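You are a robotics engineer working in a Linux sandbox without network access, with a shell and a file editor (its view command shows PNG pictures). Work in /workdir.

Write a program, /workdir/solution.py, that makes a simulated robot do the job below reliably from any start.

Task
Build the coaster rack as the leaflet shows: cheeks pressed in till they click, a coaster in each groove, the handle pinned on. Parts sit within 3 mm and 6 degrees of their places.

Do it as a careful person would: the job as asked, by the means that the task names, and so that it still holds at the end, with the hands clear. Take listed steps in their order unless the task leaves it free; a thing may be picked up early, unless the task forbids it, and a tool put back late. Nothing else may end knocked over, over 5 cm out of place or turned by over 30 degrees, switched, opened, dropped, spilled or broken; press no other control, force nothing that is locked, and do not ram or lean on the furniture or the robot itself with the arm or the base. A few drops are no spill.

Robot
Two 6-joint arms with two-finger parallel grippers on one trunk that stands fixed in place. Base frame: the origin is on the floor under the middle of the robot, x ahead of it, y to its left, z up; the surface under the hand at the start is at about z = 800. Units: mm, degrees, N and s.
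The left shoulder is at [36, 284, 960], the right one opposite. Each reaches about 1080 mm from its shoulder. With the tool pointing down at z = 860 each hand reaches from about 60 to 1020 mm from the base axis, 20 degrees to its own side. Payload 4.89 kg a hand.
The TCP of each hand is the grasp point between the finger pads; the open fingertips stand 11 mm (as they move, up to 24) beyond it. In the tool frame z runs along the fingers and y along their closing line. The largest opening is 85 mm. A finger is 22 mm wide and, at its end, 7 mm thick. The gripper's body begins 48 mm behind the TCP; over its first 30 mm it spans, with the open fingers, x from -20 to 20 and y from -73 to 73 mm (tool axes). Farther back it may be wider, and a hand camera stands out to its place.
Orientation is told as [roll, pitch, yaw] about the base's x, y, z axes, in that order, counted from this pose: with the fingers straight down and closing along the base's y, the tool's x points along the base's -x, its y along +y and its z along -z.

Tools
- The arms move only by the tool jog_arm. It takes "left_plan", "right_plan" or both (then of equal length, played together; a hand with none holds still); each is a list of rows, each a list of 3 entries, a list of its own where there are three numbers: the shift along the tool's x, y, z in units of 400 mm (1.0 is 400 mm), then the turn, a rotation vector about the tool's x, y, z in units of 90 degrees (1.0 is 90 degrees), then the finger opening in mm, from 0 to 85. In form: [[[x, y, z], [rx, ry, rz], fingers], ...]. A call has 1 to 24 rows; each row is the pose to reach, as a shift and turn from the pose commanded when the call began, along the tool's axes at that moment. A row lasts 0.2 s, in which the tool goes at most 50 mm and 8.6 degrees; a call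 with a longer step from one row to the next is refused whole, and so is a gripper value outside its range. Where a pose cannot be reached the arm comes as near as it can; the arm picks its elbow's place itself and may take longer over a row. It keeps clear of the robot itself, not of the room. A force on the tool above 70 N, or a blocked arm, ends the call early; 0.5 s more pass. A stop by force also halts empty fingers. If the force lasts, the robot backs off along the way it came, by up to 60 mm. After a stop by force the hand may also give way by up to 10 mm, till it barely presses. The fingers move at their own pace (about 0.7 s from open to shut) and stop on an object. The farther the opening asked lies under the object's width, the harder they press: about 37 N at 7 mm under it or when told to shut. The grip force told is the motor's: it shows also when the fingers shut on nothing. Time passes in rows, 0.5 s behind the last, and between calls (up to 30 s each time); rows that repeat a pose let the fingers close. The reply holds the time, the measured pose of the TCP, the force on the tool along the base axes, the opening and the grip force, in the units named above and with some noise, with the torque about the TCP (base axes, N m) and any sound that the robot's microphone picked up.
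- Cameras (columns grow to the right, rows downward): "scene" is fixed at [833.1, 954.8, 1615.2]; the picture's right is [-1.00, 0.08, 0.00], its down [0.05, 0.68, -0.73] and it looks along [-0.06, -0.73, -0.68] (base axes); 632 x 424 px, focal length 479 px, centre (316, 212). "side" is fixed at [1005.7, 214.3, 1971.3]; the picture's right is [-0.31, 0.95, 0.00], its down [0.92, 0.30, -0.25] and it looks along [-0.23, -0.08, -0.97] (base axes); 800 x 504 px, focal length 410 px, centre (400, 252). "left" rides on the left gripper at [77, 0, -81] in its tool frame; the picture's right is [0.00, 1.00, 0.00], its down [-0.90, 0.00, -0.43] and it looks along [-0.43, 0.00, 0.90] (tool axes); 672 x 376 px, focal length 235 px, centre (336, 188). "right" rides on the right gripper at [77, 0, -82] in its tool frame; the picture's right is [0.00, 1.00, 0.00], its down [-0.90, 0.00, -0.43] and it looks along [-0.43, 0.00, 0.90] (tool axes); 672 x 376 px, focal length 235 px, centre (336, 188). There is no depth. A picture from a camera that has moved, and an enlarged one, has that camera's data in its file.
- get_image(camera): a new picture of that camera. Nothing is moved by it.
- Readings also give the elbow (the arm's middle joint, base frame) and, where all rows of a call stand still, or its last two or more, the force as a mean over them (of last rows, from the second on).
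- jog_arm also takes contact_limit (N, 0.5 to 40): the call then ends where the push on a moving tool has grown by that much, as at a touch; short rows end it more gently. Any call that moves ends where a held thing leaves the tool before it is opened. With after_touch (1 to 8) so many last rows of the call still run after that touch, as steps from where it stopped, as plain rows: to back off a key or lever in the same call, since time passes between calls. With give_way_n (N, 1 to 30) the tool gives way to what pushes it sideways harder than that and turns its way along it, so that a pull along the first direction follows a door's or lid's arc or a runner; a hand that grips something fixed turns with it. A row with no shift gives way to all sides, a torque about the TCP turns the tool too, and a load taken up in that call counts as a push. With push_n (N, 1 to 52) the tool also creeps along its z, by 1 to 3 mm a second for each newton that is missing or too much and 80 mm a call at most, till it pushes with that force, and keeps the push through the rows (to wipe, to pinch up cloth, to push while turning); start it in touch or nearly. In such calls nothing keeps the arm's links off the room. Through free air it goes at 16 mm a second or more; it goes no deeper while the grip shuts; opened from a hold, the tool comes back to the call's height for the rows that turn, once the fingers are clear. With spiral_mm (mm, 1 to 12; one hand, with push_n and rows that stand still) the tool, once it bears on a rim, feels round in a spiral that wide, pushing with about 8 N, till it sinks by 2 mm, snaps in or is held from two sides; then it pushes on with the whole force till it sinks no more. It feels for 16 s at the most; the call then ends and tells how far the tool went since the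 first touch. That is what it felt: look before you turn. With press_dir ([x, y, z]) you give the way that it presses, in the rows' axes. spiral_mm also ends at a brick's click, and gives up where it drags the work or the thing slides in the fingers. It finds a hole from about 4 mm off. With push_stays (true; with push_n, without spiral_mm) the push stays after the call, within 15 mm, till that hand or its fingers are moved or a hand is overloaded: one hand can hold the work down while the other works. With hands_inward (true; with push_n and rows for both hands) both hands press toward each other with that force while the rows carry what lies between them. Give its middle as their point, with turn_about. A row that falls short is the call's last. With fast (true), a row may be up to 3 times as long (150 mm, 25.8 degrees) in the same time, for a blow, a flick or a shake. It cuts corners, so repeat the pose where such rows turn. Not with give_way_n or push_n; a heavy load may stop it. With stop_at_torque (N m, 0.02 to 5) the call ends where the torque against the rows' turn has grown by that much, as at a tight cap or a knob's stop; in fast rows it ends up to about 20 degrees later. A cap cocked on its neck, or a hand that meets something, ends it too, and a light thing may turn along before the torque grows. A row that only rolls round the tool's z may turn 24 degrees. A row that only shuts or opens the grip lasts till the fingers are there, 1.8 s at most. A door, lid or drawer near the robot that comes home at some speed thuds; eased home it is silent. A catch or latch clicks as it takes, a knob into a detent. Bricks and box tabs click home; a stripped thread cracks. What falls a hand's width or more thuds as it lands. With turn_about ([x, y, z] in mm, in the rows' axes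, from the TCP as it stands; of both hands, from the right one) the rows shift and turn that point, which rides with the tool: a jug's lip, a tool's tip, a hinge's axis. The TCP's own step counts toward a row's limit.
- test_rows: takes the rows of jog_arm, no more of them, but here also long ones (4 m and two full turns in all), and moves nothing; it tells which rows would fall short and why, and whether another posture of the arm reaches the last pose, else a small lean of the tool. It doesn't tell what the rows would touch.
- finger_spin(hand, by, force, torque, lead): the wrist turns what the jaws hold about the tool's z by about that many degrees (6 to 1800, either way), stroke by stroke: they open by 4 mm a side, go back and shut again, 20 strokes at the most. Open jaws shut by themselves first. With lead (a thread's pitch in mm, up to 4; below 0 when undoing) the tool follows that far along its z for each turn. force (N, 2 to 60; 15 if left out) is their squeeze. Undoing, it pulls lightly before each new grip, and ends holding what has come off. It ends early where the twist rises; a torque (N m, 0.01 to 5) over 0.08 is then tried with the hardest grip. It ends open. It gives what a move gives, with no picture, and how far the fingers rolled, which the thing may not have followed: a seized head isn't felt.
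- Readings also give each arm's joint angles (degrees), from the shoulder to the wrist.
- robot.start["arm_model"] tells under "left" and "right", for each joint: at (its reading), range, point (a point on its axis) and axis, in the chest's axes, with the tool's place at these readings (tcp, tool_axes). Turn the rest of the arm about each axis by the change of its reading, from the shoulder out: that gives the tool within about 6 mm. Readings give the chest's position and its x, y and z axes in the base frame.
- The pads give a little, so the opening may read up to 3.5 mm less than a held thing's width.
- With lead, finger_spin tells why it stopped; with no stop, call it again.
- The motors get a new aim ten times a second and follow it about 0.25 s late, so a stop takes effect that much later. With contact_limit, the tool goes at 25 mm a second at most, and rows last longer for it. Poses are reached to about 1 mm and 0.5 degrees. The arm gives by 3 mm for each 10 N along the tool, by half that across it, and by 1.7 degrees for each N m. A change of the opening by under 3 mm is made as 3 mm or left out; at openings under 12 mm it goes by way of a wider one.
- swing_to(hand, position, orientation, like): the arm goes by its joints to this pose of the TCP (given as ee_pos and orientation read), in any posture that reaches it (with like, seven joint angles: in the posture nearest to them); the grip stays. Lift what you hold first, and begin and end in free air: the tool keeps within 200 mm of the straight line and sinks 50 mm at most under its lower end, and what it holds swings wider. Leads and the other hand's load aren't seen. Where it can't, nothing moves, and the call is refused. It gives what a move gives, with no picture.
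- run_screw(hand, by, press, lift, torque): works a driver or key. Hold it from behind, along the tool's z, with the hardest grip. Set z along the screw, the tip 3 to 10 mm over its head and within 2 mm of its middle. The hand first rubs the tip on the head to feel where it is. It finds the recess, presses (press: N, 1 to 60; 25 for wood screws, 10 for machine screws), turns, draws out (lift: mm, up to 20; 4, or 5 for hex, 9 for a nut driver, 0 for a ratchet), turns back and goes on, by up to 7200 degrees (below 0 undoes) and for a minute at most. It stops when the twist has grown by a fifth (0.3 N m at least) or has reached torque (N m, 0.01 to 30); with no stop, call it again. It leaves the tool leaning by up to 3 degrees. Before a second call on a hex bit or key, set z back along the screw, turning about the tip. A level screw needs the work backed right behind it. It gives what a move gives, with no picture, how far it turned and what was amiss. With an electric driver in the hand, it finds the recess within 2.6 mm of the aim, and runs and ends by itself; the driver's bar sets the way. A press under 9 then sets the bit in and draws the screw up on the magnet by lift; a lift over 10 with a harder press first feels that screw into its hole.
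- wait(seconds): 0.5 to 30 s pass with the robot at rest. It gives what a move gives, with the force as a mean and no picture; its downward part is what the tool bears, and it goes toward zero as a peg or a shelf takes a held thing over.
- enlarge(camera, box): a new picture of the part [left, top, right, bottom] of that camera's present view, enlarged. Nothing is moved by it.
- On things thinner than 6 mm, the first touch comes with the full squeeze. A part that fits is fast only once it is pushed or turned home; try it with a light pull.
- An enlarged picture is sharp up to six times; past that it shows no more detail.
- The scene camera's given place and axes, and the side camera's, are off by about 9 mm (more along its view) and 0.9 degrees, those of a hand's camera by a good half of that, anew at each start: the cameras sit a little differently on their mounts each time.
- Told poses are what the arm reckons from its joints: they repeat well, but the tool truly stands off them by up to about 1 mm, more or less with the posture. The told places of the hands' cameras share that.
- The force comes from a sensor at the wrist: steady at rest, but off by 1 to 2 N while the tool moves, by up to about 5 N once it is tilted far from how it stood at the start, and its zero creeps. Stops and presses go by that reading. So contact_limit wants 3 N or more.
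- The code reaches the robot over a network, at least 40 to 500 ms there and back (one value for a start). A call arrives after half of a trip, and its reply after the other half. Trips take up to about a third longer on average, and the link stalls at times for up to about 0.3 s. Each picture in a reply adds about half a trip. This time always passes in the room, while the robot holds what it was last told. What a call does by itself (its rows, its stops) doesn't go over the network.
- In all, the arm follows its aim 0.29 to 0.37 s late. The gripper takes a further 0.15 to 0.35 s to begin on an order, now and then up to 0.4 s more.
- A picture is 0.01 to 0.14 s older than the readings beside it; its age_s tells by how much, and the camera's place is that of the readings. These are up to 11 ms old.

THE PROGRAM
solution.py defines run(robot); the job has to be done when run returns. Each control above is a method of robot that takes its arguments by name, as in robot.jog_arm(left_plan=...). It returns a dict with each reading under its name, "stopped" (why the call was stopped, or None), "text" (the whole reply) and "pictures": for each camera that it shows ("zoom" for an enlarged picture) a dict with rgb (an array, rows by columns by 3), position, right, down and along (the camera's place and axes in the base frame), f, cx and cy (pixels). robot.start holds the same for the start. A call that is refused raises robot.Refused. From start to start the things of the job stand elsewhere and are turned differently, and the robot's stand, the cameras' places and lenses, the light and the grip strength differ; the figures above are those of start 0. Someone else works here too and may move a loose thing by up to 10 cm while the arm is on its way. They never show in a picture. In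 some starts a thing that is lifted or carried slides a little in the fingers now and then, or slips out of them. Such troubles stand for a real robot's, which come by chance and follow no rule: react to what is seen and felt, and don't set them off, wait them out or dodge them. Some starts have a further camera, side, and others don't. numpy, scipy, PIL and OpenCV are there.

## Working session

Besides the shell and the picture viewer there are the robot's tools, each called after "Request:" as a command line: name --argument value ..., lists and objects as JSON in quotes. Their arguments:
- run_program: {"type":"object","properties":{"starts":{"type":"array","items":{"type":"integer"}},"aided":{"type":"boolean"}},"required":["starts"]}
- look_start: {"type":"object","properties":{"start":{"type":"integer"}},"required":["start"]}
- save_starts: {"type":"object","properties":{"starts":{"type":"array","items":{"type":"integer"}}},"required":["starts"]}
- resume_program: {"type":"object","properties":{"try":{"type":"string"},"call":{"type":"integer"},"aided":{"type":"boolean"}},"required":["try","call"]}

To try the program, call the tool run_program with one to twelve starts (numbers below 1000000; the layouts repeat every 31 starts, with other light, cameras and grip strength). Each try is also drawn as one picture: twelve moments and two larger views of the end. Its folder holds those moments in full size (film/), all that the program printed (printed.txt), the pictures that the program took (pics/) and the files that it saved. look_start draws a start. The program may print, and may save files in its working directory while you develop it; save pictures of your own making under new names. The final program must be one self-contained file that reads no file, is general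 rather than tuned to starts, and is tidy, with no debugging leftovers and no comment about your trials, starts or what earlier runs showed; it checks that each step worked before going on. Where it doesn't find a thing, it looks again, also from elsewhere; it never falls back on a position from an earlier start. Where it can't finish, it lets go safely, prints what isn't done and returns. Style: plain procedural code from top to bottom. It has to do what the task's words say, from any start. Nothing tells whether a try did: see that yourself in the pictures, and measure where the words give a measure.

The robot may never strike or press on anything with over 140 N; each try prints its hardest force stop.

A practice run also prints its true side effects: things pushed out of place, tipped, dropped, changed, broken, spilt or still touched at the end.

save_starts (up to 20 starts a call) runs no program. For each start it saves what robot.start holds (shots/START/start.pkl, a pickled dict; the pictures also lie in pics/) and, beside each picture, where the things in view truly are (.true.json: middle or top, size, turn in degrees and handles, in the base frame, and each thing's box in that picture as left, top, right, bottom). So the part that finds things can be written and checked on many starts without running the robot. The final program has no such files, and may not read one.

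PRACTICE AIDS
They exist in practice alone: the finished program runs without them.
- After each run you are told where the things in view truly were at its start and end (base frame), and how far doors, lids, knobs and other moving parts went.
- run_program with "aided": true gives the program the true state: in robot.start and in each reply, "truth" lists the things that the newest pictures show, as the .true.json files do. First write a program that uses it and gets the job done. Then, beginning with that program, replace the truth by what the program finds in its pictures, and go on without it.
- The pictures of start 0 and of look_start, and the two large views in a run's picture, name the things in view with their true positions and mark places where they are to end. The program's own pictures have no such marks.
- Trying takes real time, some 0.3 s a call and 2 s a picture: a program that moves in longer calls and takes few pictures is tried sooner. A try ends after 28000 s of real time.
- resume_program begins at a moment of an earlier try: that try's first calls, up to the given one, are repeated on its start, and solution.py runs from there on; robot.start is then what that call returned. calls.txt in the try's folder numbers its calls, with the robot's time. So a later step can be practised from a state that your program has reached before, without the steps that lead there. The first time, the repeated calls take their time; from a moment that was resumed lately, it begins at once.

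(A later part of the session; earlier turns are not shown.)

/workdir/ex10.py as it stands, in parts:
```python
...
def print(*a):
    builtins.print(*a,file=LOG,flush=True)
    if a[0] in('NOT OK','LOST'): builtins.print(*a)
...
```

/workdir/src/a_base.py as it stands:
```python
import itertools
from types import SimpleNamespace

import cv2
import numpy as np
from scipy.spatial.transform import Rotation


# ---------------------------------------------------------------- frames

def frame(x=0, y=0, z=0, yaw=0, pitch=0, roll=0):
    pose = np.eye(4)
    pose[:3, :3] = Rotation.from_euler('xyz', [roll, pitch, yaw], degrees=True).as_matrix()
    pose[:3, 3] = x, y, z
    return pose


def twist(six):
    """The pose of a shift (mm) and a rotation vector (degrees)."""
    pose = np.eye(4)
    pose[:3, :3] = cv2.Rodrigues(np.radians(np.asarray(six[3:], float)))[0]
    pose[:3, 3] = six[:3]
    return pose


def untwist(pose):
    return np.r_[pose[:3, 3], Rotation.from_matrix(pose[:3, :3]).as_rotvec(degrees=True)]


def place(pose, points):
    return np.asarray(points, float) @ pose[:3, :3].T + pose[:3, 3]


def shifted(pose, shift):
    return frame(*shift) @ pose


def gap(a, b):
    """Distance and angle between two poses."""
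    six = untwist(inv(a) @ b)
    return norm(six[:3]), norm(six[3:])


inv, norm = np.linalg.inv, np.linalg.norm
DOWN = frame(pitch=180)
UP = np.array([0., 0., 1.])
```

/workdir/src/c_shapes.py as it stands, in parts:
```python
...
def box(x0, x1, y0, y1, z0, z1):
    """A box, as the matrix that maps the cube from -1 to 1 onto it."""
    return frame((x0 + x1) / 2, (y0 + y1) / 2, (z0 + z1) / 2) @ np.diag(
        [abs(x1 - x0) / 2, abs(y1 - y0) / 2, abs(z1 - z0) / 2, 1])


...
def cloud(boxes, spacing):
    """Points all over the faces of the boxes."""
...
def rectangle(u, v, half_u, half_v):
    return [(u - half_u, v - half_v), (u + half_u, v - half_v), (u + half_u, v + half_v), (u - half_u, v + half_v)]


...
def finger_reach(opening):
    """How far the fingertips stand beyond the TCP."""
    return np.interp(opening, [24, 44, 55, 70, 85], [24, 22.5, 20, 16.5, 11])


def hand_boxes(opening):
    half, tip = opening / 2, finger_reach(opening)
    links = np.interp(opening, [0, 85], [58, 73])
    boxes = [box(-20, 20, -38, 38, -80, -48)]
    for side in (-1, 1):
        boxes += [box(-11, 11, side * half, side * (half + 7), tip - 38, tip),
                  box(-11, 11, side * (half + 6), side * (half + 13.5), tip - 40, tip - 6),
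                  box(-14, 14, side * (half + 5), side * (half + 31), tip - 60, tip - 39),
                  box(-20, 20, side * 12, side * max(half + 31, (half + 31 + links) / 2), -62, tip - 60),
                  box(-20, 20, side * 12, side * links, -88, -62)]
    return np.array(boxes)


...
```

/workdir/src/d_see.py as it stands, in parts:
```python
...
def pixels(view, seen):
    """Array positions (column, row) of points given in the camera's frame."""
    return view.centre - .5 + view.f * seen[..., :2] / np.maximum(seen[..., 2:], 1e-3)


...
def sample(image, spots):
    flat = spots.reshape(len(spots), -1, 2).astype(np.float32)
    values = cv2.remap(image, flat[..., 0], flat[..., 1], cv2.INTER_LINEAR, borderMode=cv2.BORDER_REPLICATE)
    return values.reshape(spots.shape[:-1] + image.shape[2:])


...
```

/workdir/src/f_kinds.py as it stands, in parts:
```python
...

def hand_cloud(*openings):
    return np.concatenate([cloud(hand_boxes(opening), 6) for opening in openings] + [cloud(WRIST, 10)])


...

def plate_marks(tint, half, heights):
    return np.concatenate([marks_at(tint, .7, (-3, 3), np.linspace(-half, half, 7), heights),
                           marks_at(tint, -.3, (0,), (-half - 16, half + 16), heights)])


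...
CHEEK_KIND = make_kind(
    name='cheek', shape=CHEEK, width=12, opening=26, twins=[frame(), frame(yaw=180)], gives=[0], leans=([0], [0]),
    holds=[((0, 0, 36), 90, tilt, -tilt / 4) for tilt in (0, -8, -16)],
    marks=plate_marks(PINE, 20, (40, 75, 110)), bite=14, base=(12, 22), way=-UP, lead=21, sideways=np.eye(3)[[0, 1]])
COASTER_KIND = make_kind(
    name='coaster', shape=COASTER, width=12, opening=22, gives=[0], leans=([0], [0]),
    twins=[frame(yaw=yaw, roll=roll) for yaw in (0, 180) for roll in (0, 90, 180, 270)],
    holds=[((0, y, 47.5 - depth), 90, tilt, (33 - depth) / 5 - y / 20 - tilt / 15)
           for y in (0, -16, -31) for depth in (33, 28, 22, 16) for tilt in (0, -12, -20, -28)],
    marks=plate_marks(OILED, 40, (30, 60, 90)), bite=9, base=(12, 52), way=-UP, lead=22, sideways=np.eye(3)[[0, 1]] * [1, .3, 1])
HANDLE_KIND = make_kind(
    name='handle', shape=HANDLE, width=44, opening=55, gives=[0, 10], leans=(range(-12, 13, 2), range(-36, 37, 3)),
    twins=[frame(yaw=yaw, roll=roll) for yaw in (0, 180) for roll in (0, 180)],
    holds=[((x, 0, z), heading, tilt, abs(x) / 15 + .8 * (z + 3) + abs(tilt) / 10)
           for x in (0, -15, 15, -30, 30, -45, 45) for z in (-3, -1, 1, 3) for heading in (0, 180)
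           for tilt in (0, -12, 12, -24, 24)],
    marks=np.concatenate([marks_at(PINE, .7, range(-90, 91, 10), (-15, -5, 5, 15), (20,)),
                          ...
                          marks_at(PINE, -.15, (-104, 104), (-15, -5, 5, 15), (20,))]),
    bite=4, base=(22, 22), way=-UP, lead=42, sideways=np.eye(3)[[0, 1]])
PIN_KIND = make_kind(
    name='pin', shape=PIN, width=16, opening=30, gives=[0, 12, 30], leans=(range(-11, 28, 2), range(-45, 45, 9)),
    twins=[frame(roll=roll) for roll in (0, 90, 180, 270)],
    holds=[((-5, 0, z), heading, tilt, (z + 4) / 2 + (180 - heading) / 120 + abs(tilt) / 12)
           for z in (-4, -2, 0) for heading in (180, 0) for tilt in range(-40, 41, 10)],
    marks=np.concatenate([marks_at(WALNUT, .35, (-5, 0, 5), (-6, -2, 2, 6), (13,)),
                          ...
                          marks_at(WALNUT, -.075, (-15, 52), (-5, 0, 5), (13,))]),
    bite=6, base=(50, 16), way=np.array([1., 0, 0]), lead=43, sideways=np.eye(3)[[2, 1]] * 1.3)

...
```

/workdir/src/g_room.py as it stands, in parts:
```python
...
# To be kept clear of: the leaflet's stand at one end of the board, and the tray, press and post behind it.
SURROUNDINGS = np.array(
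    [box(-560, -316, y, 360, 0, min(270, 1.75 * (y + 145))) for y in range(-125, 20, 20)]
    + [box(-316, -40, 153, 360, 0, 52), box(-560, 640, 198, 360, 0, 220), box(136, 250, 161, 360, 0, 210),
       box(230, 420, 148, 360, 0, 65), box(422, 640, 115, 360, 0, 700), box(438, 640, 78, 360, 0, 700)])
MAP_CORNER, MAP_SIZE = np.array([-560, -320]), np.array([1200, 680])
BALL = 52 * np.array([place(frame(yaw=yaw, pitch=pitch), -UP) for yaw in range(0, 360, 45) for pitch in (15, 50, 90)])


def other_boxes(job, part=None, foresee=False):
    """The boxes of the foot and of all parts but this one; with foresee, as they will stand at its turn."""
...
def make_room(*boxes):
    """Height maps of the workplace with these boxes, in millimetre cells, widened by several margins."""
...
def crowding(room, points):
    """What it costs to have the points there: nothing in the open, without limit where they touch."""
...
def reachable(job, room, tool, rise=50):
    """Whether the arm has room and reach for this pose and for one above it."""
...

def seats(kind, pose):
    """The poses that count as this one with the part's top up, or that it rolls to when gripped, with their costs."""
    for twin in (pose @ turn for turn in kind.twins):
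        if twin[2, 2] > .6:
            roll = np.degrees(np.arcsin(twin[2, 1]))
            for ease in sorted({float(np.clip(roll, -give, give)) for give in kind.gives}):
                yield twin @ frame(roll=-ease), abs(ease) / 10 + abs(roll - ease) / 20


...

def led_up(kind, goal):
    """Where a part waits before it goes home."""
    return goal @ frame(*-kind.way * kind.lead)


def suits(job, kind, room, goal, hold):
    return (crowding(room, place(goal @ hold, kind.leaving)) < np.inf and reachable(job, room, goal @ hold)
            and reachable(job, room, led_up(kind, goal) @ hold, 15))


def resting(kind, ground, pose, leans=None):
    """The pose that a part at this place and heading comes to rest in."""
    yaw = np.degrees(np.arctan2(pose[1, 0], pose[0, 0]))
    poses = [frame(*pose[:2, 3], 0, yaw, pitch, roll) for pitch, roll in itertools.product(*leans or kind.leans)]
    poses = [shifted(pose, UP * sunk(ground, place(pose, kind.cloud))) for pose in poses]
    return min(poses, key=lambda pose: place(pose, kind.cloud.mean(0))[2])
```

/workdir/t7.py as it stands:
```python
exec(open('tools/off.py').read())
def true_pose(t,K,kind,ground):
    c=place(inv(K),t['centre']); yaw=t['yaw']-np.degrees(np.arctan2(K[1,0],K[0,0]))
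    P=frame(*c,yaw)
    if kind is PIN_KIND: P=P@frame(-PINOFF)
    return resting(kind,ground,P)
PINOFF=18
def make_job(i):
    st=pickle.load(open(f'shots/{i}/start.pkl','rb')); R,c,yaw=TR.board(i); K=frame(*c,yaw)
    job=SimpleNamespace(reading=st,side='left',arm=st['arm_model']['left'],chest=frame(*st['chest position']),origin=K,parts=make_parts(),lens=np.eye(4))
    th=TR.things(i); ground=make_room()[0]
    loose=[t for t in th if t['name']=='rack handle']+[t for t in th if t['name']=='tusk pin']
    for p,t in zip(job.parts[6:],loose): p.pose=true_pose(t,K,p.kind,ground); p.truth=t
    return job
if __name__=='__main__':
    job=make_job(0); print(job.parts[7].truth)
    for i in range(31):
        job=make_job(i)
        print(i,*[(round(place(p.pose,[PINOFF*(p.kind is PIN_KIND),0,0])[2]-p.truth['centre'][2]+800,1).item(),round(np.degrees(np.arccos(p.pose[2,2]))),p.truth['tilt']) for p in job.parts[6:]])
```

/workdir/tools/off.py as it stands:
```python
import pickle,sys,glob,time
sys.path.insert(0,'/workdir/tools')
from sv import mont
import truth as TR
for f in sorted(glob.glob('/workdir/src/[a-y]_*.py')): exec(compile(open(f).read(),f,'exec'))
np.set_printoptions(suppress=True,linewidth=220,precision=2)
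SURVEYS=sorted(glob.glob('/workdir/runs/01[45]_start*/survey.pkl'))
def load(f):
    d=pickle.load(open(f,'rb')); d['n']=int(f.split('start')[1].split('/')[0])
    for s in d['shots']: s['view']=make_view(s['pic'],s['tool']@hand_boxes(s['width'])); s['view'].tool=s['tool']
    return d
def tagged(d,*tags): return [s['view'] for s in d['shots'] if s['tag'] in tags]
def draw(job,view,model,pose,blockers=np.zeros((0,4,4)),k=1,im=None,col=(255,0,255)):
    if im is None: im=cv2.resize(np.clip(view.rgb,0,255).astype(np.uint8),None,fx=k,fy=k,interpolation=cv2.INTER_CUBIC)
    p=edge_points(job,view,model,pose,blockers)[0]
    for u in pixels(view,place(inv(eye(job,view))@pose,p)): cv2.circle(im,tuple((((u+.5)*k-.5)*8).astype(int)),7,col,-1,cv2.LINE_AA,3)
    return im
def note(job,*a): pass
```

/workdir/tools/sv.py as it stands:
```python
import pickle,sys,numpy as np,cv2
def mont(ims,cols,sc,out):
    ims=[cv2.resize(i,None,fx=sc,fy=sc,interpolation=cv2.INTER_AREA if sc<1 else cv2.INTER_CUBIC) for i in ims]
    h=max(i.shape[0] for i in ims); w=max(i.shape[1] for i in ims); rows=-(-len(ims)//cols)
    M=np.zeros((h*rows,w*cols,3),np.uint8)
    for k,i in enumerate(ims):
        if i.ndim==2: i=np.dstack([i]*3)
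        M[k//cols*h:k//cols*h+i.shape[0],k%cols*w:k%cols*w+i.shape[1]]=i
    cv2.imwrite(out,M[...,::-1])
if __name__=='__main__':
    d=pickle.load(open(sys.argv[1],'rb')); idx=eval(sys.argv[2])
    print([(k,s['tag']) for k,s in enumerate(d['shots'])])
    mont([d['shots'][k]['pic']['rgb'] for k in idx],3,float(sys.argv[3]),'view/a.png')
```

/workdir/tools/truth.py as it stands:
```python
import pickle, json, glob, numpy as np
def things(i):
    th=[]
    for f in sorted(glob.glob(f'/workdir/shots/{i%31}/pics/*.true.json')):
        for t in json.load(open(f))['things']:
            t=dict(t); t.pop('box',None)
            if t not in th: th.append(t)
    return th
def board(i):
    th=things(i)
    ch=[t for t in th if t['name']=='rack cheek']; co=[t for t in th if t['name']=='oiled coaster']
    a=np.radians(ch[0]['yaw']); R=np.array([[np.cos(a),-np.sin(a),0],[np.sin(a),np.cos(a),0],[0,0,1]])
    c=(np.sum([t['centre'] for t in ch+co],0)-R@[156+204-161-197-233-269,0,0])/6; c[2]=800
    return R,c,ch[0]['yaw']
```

View /workdir/view/a.png

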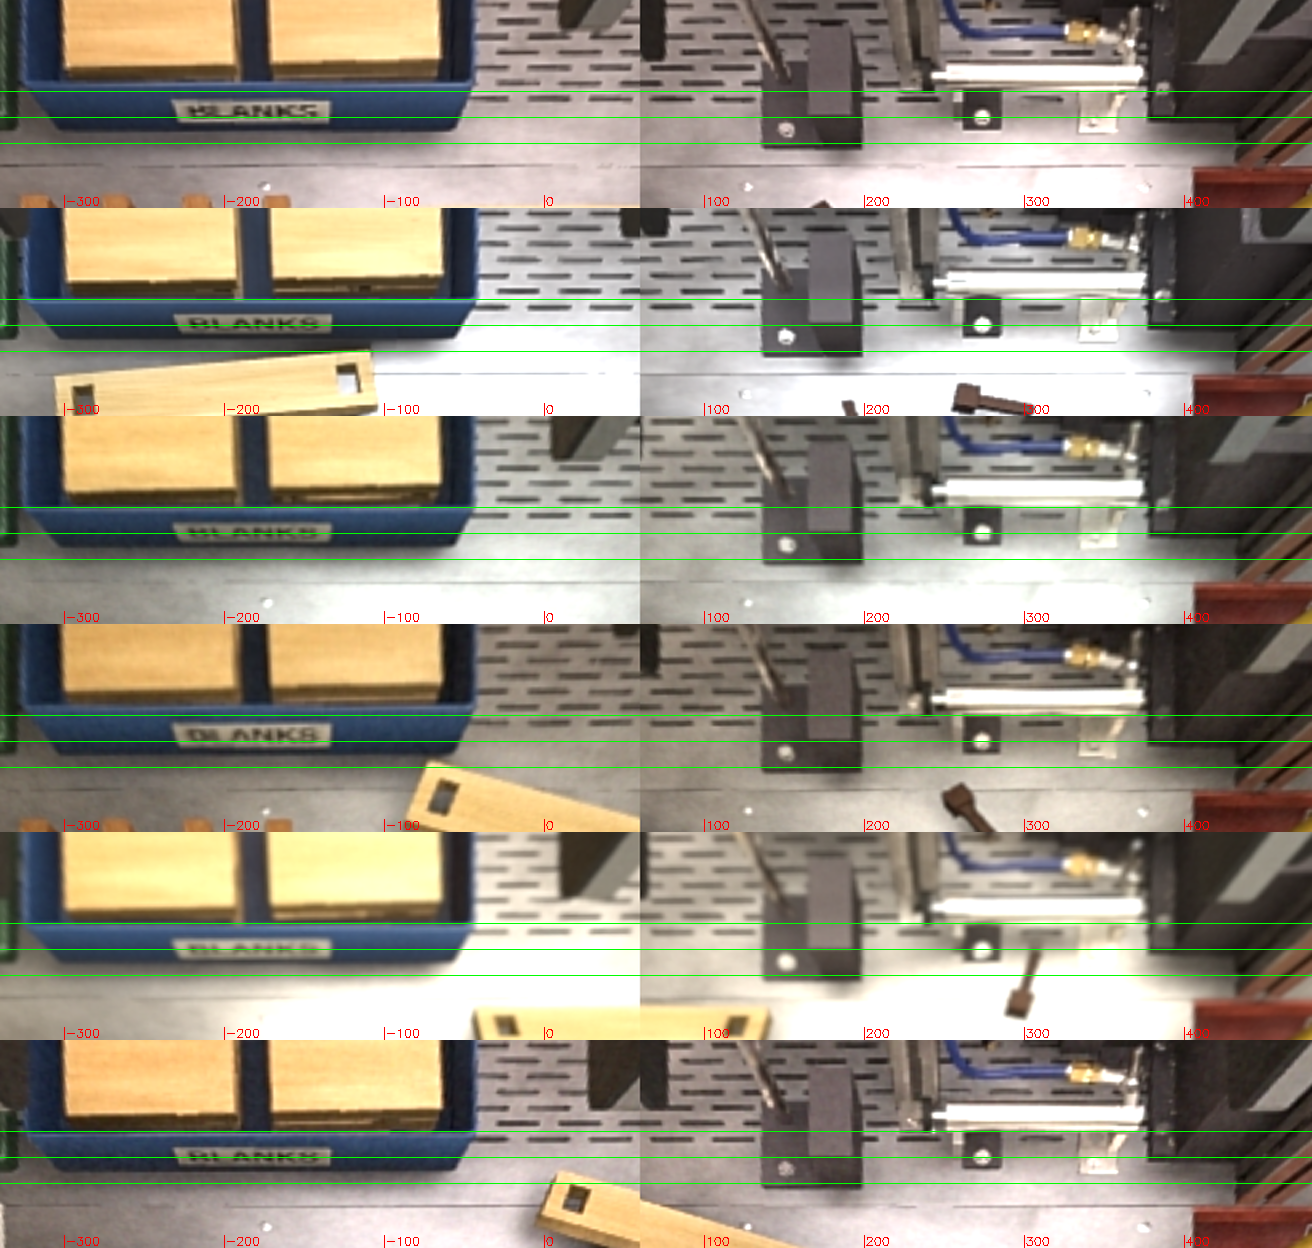

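```bash
cd /workdir && python3 - <<'E'
s=open('src/g_room.py').read()
old=s[s.index('SURROUNDINGS = np.array('):s.index('MAP_CORNER, MAP_SIZE')]
new='''SURROUNDINGS = np.array(
    [box(-560, -317, y, 360, 0, 1.73 * (y + 127)) for y in range(-123, 30, 4)]
    + [box(-317, -52, 158, 360, 0, 48), box(-560, 640, 295, 360, 0, 220), box(135, 200, 146, 360, 0, 9),
       box(168, 199, 149, 360, 0, 40), box(260, 360, 156, 360, 0, 8), box(238, 376, 166, 360, 0, 48),
       box(140, 250, 186, 360, 0, 215), box(135, 640, 200, 360, 0, 220), box(374, 640, 165, 360, 0, 250),
       box(422, 640, 115, 360, 0, 700), box(438, 640, 78, 360, 0, 700)])
'''
s=s.replace(old,new)
s=s.replace("< -1.8:","< -1.5:")
old=s[s.index('def seats('):s.index('def led_up')]
new='''def seats(kind, pose, loosely):
    """The poses that count as this one with the part's top up; loosely, also those a little askew, with their costs."""
    for twin in (pose @ turn for turn in kind.twins):
        roll = np.degrees(np.arcsin(np.clip(twin[2, 1], -1, 1)))
        if twin[2, 2] > .6:
            for give, yaw in itertools.product(*kind.askew) if loosely else [(kind.askew[0][0], 0)]:
                ease = np.clip(roll, -give, give)
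                if give == kind.askew[0][0] or abs(roll) > give - 5:
                    yield twin @ frame(roll=-ease, yaw=yaw), (abs(ease) + abs(yaw)) / 8 + abs(roll - ease) / 20


def bite(kind, grip):
    """How far the pads reach down the part's two sides, at the least."""
    points = place(grip, kind.cloud)
    points = points[abs(points[:, 0]) < 11]
    points = points[points[:, 2] < finger_reach(kind.width) + 4]
    if not len(points):
        return 0
    sides = [points[side * points[:, 1] > (side * points[:, 1]).max() - .7, 2].min() for side in (-1, 1)]
    return finger_reach(kind.width) - max(sides)


def plan_hold(job, kind, pose, room, goals=()):
    """The best way to take a part that lies at the pose, such that it can be let go at one of the goals; or None.

    Without goals the part is only to be moved aside, and the fingers may sit askew on it.
    """
    options, ends = [], {}
    for (seat, seat_cost), (number, hold) in itertools.product(seats(kind, pose, not goals), enumerate(kind.holds)):
        tool = seat @ hold.pose
        cost = hold.cost + seat_cost + crowding(room, place(tool, hand_cloud(hold.opening, kind.width)))
        if not goals:
            options.append((cost, tool, hold, None))
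        for which, goal in enumerate(goals if cost < np.inf else ()):
            if (number, which) not in ends:
                ends[number, which] = crowding(room, place(goal @ hold.pose, hand_cloud(kind.width + 4)))
            options.append((cost + ends[number, which] + sum(np.divide(gap(seat, goal), (600, 150))), tool, hold, goal))
    for cost, tool, hold, goal in sorted(options, key=lambda option: option[0])[:400]:
        grip = inv(hold.pose) if goals else inv(tool) @ pose
        if (cost < np.inf and bite(kind, grip) >= kind.bite and reachable(job, room, tool)
                and (goal is None or suits(job, kind, room, goal, grip))):
            return SimpleNamespace(cost=cost, tool=tool, opening=hold.opening, grip=grip, goal=goal)
    return None


'''
s=s.replace(old,new)
old=s[s.index('def suits('):s.index('def resting')]
new='''def suits(job, kind, room, goal, grip):
    """Whether a part that is held so can be brought to the goal and let go there."""
    tool = goal @ inv(grip)
    return (crowding(room, place(tool, hand_cloud(kind.width + 4))) < np.inf and reachable(job, room, tool)
            and reachable(job, room, led_up(kind, goal) @ inv(grip), 15))


'''
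s=s.replace(old,new)
open('src/g_room.py','w').write(s)

s=open('src/f_kinds.py').read()
old=s[s.index('def hand_cloud'):s.index('def plate_marks')]
new='''@functools.cache
def hand_cloud(*openings):
    return np.concatenate([cloud(hand_boxes(opening), 7) for opening in openings] + [cloud(WRIST, 11)])


def make_kind(holds, **facts):
    """holds are rows of the fingertips' place in the part, the hand's heading and tilt, its opening and a cost."""
    holds = [SimpleNamespace(pose=frame(*tips, heading, tilt) @ frame(z=finger_reach(facts['width'])) @ DOWN,
                             opening=opening, cost=cost) for tips, heading, tilt, opening, cost in holds]
    return SimpleNamespace(holds=holds, cloud=cloud(facts['shape'].boxes, 4), **facts)


'''
s=s.replace(old,new)
s=s.replace("width=12, opening=26, twins=[frame(), frame(yaw=180)], gives=[0]","width=12, twins=[frame(), frame(yaw=180)], askew=([0], [0])")
s=s.replace("90, tilt, -tilt / 4)","90, tilt, 26, -tilt / 4)")
s=s.replace("width=12, opening=22, gives=[0]","width=12, askew=([0], [0])")
s=s.replace("90, tilt, (33 - depth) / 5 - y / 20 - tilt / 15)","90, tilt, 20, (33 - depth) / 3 - y / 20 - tilt / 12)")
s=s.replace("width=44, opening=55, gives=[0, 10]","width=44, askew=([3, 12, 21], [0])")
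s=s.replace('''heading, tilt, abs(x) / 15 + .8 * (z + 3) + abs(tilt) / 10)
           for x in (0, -15, 15, -30, 30, -45, 45) for z in (-3, -1, 1, 3) for heading in (0, 180)
           for tilt in (0, -12, 12, -24, 24)],''','''heading, tilt, opening, abs(x) / 20 + .7 * (z + 3) * (z > -3) + abs(tilt) / 10 + (55 - opening) / 3)
           for x in (0, -20, 20, -40, 40) for z in (-3, -1, 1, -5.5, -8) for heading in (0, 180)
           for tilt in (0, -14, 14) for opening in (55, 50)],''')
s=s.replace("width=16, opening=30, gives=[0, 12, 30]","width=16, askew=([10, 25, 45], [0, -18, 18, -36, 36])")
s=s.replace('''heading, tilt, (z + 4) / 2 + (180 - heading) / 120 + abs(tilt) / 12)
           for z in (-4, -2, 0) for heading in (180, 0) for tilt in range(-40, 41, 10)],''','''heading, tilt, opening, (z + 4) / 2 + (180 - heading) / 120 + abs(tilt) / 12 + (30 - opening) / 5)
           for z in (-4, -2, 0, 2, 3.5) for heading in (180, 0) for tilt in range(-30, 31, 10) for opening in (30, 23)],''')
s=s.replace("bite=4, base=(22, 22)","bite=3.5, base=(22, 22)").replace("bite=6, base=(50, 16)","bite=3.5, base=(50, 16)")
open('src/f_kinds.py','w').write(s)
s=open('src/a_base.py').read()
s=s.replace("import itertools\n","import functools\nimport itertools\n")
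open('src/a_base.py','w').write(s)
s=open('t7.py').read()
s=s.replace("    return resting(kind,ground,P)\n","""    tl=t['tilt'] if t['tilt']<45 else 7
    c=[]
    for pi,ro in itertools.product(np.arange(-14,28,1.),np.arange(-36,36.1,1.5)):
        if abs(np.degrees(np.arccos(np.cos(np.radians(pi))*np.cos(np.radians(ro))))-tl)<.9: c.append(resting(kind,ground,P,([pi],[ro])))
    return min(c,key=lambda p:place(p,kind.cloud.mean(0))[2])
""")
open('t7.py','w').write(s)
E
cat > t8.py <<'E'
exec(open('t7.py').read().split("if __name__")[0])
def show(plan,kind):
    if plan is None: return 'NONE'
    hold=inv(plan.grip); tip=place(hold,[0,0,24]); 
    return '%.1f[%d,%d,%d t%d o%d b%d]'%(plan.cost,*tip.round(),round(np.degrees(np.arccos(min(1,-plan.tool[2,2])))),plan.opening,bite(kind,plan.grip))
for i in range(31):
    job=make_job(i); out=[]; t=time.time()
    for p in job.parts:
        if p.step<6 and i not in (0,1,3,5): continue
        room=make_room(other_boxes(job,p,True))
        pl=plan_hold(job,p.kind,p.pose,room,p.goals)
        out.append(show(pl,p.kind) if p.step<6 or pl is None or pl.cost>6 else '%.1f'%pl.cost)
        if p.step>=6 and (pl is None or pl.cost>6):
            out.append('(late '+show(plan_hold(job,p.kind,p.pose,room),p.kind)+' now '+show(plan_hold(job,p.kind,p.pose,make_room(other_boxes(job,p))),p.kind)+')')
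        out.append('|')
    print(i,*out,round(time.time()-t,1))
E
python3 t8.py
```

```text
0 0.4[0,0,36 t0 o26 b34] | 0.2[0,0,36 t0 o26 b34] | 7.3[0,-31,20 t28 o20 b32] | 7.2[0,-31,20 t28 o20 b32] | 6.1[0,0,14 t0 o20 b33] | 18.0[0,-31,25 t28 o20 b27] | 5.2 | 3.0 | 5.6 | 1.2
1 0.4[0,0,36 t0 o26 b34] | 0.2[0,0,36 t0 o26 b34] | 7.3[0,-31,20 t28 o20 b32] | 7.2[0,-31,20 t28 o20 b32] | 6.1[0,0,14 t0 o20 b33] | 18.0[0,-31,25 t28 o20 b27] | NONE (late NONE now 0.0[0,0,-4 t0 o55 b9]) | 5.5 | 2.8 | 1.5
2 NONE (late NONE now 3.0[0,0,-4 t12 o55 b7]) | 4.1 | 2.3 | 1.6
3 0.4[0,0,36 t0 o26 b34] | 0.2[0,0,36 t0 o26 b34] | 9.3[0,-31,26 t12 o20 b24] | 8.5[0,-31,26 t20 o20 b26] | 6.1[0,0,14 t0 o20 b33] | NONE | NONE (late NONE now NONE) | 4.0 | 5.2 | 2.1
4 3.1 | 2.6 | 3.4 | 0.5
5 0.4[0,0,36 t0 o26 b34] | 0.2[0,0,36 t0 o26 b34] | 8.6[0,-31,26 t20 o20 b26] | 7.2[0,-31,20 t28 o20 b32] | 6.1[0,0,14 t0 o20 b33] | 18.0[0,-31,25 t28 o20 b27] | NONE (late NONE now 0.0[0,0,-4 t0 o55 b9]) | 7.1[-5,0,4 t16 o30 b6] (late 4.0[-5,2,-4 t15 o30 b12] now 5.3[-5,2,-4 t15 o30 b12]) | 2.6 | 2.1
6 NONE (late NONE now 0.0[0,0,-4 t0 o55 b9]) | 9.3[-5,0,4 t16 o23 b6] (late 8.2[-5,0,3 t16 o23 b6] now NONE) | 2.4 | 1.7
7 3.1 | 2.8 | 9.4[-5,0,4 t26 o30 b8] (late 4.7[-5,0,0 t36 o30 b12] now 4.7[-5,0,0 t36 o30 b12]) | 1.2
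8 1.6 | 3.8 | 2.3 | 0.6
9 NONE (late NONE now 0.0[0,0,-4 t0 o55 b9]) | NONE (late 10.2[-4,-3,-2 t25 o30 b6] now 3.9[-5,0,3 t6 o30 b4]) | 2.7 | 1.5
10 NONE (late NONE now 0.0[0,0,-4 t0 o55 b9]) | 11.0[-5,0,0 t16 o23 b9] (late 9.4[-5,0,0 t16 o23 b9] now 10.8[-4,-3,3 t26 o30 b5]) | 7.0[-5,0,0 t10 o30 b9] (late 7.2[-5,0,2 t25 o30 b5] now 12.1[-4,-4,-4 t13 o23 b3]) | 2.2
11 NONE (late NONE now 0.0[0,0,-4 t0 o55 b9]) | 2.6 | 3.9 | 1.0
12 NONE (late NONE now 2.0[0,0,-5 t0 o55 b9]) | 3.7 | 2.6 | 1.1
13 NONE (late 9.4[20,-1,-4 t17 o55 b3] now 9.4[20,-1,-4 t17 o55 b3]) | NONE (late NONE now 3.1[-5,0,-2 t8 o30 b3]) | 3.8 | 5.1
14 NONE (late NONE now 0.0[0,0,-4 t0 o55 b9]) | 4.2 | 3.8 | 1.0
15 NONE (late 4.8[-20,3,-9 t9 o55 b5] now 4.8[-20,3,-9 t9 o55 b5]) | 3.1 | 5.6 | 2.9
16 NONE (late NONE now NONE) | 2.4 | 2.8 | 2.6
17 NONE (late NONE now 3.5[0,0,0 t0 o55 b4]) | 3.0 | 3.1 | 1.1
18 NONE (late NONE now 0.0[0,0,-4 t0 o55 b9]) | 6.9[-5,0,4 t16 o30 b6] (late 4.4[-5,2,-4 t6 o30 b11] now 6.3[-5,2,-2 t15 o30 b10]) | 5.4 | 1.7
19 3.7 | 2.2 | 3.4 | 0.6
20 2.2 | 5.2 | 2.9 | 0.5
21 3.7 | 7.4[-5,0,0 t12 o30 b9] (late 11.1[-4,-3,-2 t30 o30 b9] now 8.7[-5,0,2 t28 o30 b5]) | 2.9 | 1.1
22 4.4 | NONE (late NONE now 2.0[-5,0,-4 t10 o30 b12]) | 2.2 | 1.2
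23 NONE (late NONE now 0.0[0,0,-4 t0 o55 b9]) | 3.9 | 2.8 | 1.6
24 5.2 | 5.4 | 5.5 | 0.6
25 1.3 | NONE (late 14.6[-4,-3,-2 t25 o23 b6] now 3.9[-5,0,3 t6 o30 b4]) | 2.8 | 1.1
26 NONE (late NONE now 0.0[0,0,-4 t0 o55 b9]) | 2.2 | 2.4 | 1.0
27 NONE (late NONE now 0.0[0,0,-5 t0 o55 b9]) | 7.5[-5,0,2 t2 o30 b7] (late 6.0[-5,-1,-4 t15 o30 b4] now 6.0[-5,-1,-4 t15 o30 b4]) | 3.4 | 1.6
28 4.4 | 8.8[-5,0,2 t24 o30 b5] (late 4.4[-5,-1,-4 t6 o30 b11] now 9.4[-5,0,-2 t14 o30 b9]) | 7.2[-5,0,2 t6 o30 b6] (late 4.5[-5,-1,-4 t6 o23 b11] now 4.5[-5,-1,-4 t6 o23 b11]) | 2.0
29 1.8 | 5.7 | 2.6 | 0.6
30 4.4 | 3.2 | 3.5 | 0.6
```

```bash
cd /workdir && sed -i 's/for x in (0, -20, 20, -40, 40) for z/for x in (0, -20, 20, -38, 38, -55, 55, -72, 72) for z/; s/for y in (0, -16, -31) for depth in (33, 28, 22, 16) for tilt in (0, -12, -20, -28)/for y in (0, -16, -30, -37) for depth in (33, 28, 23, 18) for tilt in (0, -8, -14, -20, -27)/' src/f_kinds.py && sed -i 's/box(-560, -317, y, 360, 0, 1.73 \* (y + 127)) for y in range(-123, 30, 4)/box(-560, -319, y, 360, 0, 1.73 * (y + 125)) for y in range(-123, 30, 3)/; s/box(-317, -52, 158/box(-319, -52, 158/' src/g_room.py && sed -i 's/^for i in range(31):/for i in (0,3,5,8,13,15,16,18):/; s/i not in (0,1,3,5)/(p.step<2 or i not in (0,3,5,8,18))/' t8.py && python3 t8.py
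```

```text
0 5.3[0,-37,15 t20 o20 b34] | 5.2[0,-37,15 t20 o20 b34] | 6.1[0,0,14 t0 o20 b33] | 13.2[0,-37,20 t27 o20 b29] | 4.6 | 3.0 | 5.6 | 1.3
3 6.1[0,-37,14 t14 o20 b34] | 6.0[0,-37,14 t14 o20 b34] | 6.1[0,0,14 t0 o20 b33] | 18.9[0,-37,30 t20 o20 b20] | NONE (late NONE now NONE) | 4.0 | 5.2 | 3.1
5 5.3[0,-37,15 t20 o20 b34] | 5.2[0,-37,15 t20 o20 b34] | 6.1[0,0,14 t0 o20 b33] | 13.2[0,-37,20 t27 o20 b29] | NONE (late NONE now 0.0[0,0,-4 t0 o55 b9]) | 7.1[-5,0,4 t16 o30 b6] (late 4.0[-5,2,-4 t15 o30 b12] now 5.3[-5,2,-4 t15 o30 b12]) | 2.6 | 2.6
8 5.3[0,-37,15 t20 o20 b34] | 5.2[0,-37,15 t20 o20 b34] | 6.1[0,0,14 t0 o20 b33] | 18.9[0,-37,30 t20 o20 b20] | 1.6 | 3.8 | 2.3 | 1.3
13 NONE (late NONE now NONE) | NONE (late NONE now 3.1[-5,0,-2 t8 o30 b3]) | 3.8 | 7.5
15 NONE (late 4.8[-20,3,-9 t9 o55 b5] now 4.8[-20,3,-9 t9 o55 b5]) | 3.1 | 5.6 | 4.4
16 NONE (late 8.3[-72,-1,-4 t10 o55 b3] now 6.3[-72,-1,-4 t10 o55 b3]) | 2.4 | 2.8 | 5.5
18 6.1[0,-37,14 t14 o20 b34] | 5.2[0,-37,15 t20 o20 b34] | 6.1[0,0,14 t0 o20 b33] | 15.2[0,-37,30 t27 o20 b20] | NONE (late NONE now 0.0[0,0,-4 t0 o55 b9]) | 6.9[-5,0,4 t16 o30 b6] (late 4.4[-5,2,-4 t6 o30 b11] now 6.3[-5,2,-2 t15 o30 b10]) | 5.4 | 2.4
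```

```bash
cd /workdir && cat > t10.py <<'E'
exec(open('tools/off.py').read())
cal=pickle.load(open('cal.pkl','rb')); ims=[]
d=load(SURVEYS[1]); job=SimpleNamespace(origin=np.eye(4)); job.lens=cal[d['n']][1]
Y,Z=np.meshgrid(np.arange(-90,90,.25),np.arange(-70,30,.25))
for tag,op in (('over',85),('coaster held',12)):
  v=tagged(d,tag)[1]
  for x in (11,17):
    im=sample(v.rgb,pixels(v,place(inv(eye(job,v))@v.tool,np.stack([Y*0+x,Y,Z],-1))))
    im=np.clip((im/255)**.5*300,0,255).astype(np.uint8)
    for b in hand_boxes(op):
        c=place(b,CORNERS); cv2.rectangle(im,(int((c[:,1].min()+90)*4),int((c[:,2].min()+70)*4)),(int((c[:,1].max()+90)*4),int((c[:,2].max()+70)*4)),(0,255,0),1)
    ims.append(im)
mont(ims,2,1,'view/a.png')
E
python3 t10.py
```

```text
(no output)
```

View /workdir/view/a.png

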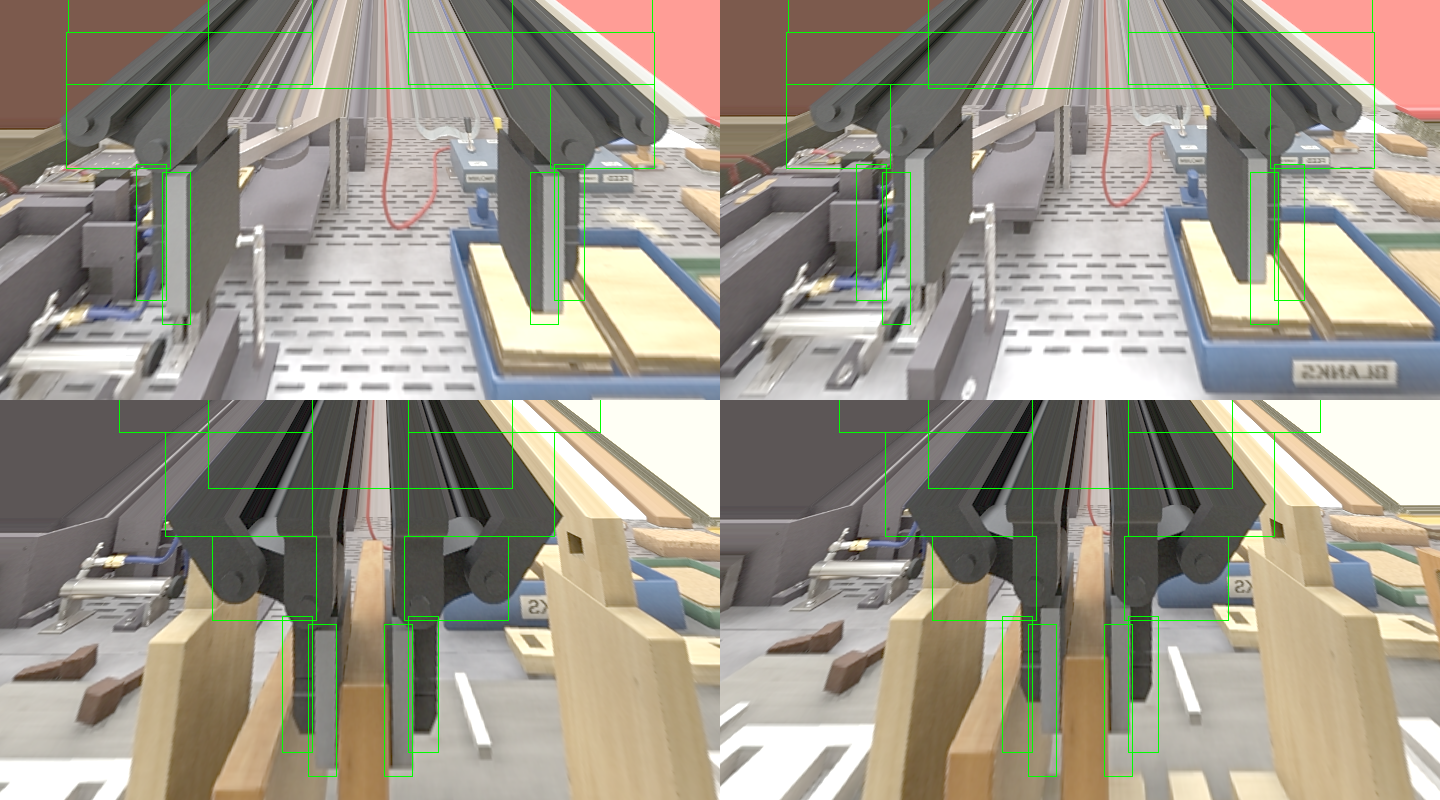

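```bash
cd /workdir && python3 - <<'E'
s=open('src/c_shapes.py').read()
s=s.replace('''                  box(-11, 11, side * (half + 6), side * (half + 13.5), tip - 40, tip - 6),
                  box(-14, 14, side * (half + 5), side * (half + 31), tip - 60, tip - 39),
''','''                  box(-9, 9, side * (half + 6), side * (half + 13), tip - 40, tip - 6),
                  box(-17, 17, side * (half + 3), side * (half + 13.5), tip - 60, tip - 38),
                  box(-14, 14, side * (half + 13), side * (half + 31), tip - 60, tip - 45),
''')
open('src/c_shapes.py','w').write(s)
s=open('src/g_room.py').read()
s=s.replace("box(-319, -52, 158, 360, 0, 48)","box(-319, -53, 159, 360, 0, 46)")
s=s.replace('''    for cost, tool, hold, goal in sorted(options, key=lambda option: option[0])[:400]:
        grip = inv(hold.pose) if goals else inv(tool) @ pose
        if (cost < np.inf and bite(kind, grip) >= kind.bite and reachable(job, room, tool)
                and (goal is None or suits(job, kind, room, goal, grip))):
''','''    for cost, tool, hold, goal in sorted((option for option in options if option[0] < np.inf), key=lambda option: option[0]):
        grip = inv(hold.pose) if goals else inv(tool) @ pose
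        if bite(kind, grip) >= kind.bite and reachable(job, room, tool) and (not goals or suits(job, kind, room, goal, grip)):
''')
open('src/g_room.py','w').write(s)
E
python3 t8.py
```

```text
0 5.3[0,-37,15 t20 o20 b34] | 5.2[0,-37,15 t20 o20 b34] | 6.1[0,0,14 t0 o20 b33] | 13.2[0,-37,20 t27 o20 b29] | 4.6 | 3.0 | 5.6 | 1.3
3 5.9[0,-37,20 t8 o20 b29] | 5.8[0,-37,20 t8 o20 b29] | 6.1[0,0,14 t0 o20 b33] | 18.9[0,-37,30 t20 o20 b20] | 6.6[-38,0,-2 t8 o55 b7] (late 6.0[-38,0,-2 t8 o55 b5] now 6.8[-20,0,-2 t8 o50 b5]) | 4.0 | 5.2 | 3.3
5 5.3[0,-37,15 t20 o20 b34] | 5.2[0,-37,15 t20 o20 b34] | 6.1[0,0,14 t0 o20 b33] | 13.2[0,-37,20 t27 o20 b29] | NONE (late NONE now 0.0[0,0,-4 t0 o55 b9]) | 7.1[-5,0,4 t16 o30 b6] (late 4.0[-5,2,-4 t15 o30 b12] now 5.3[-5,2,-4 t15 o30 b12]) | 2.6 | 2.6
8 5.3[0,-37,15 t20 o20 b34] | 5.2[0,-37,15 t20 o20 b34] | 6.1[0,0,14 t0 o20 b33] | 18.9[0,-37,30 t20 o20 b20] | 1.6 | 3.8 | 2.3 | 1.3
13 NONE (late 9.4[20,-1,-4 t17 o55 b3] now 9.4[20,-1,-4 t17 o55 b3]) | NONE (late NONE now 3.1[-5,0,-2 t8 o30 b3]) | 3.8 | 8.4
15 NONE (late 4.8[-20,3,-9 t9 o55 b5] now 4.8[-20,3,-9 t9 o55 b5]) | 3.1 | 5.6 | 4.6
16 NONE (late 8.3[-72,-1,-4 t10 o55 b3] now 6.3[-72,-1,-4 t10 o55 b3]) | 2.4 | 2.8 | 13.6
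18 5.9[0,-37,20 t8 o20 b29] | 5.2[0,-37,15 t20 o20 b34] | 6.1[0,0,14 t0 o20 b33] | 15.2[0,-37,30 t27 o20 b20] | NONE (late NONE now 0.0[0,0,-4 t0 o55 b9]) | 6.9[-5,0,4 t16 o30 b6] (late 4.4[-5,0,-4 t16 o23 b13] now 6.3[-5,2,-2 t15 o30 b10]) | 5.4 | 2.7
```

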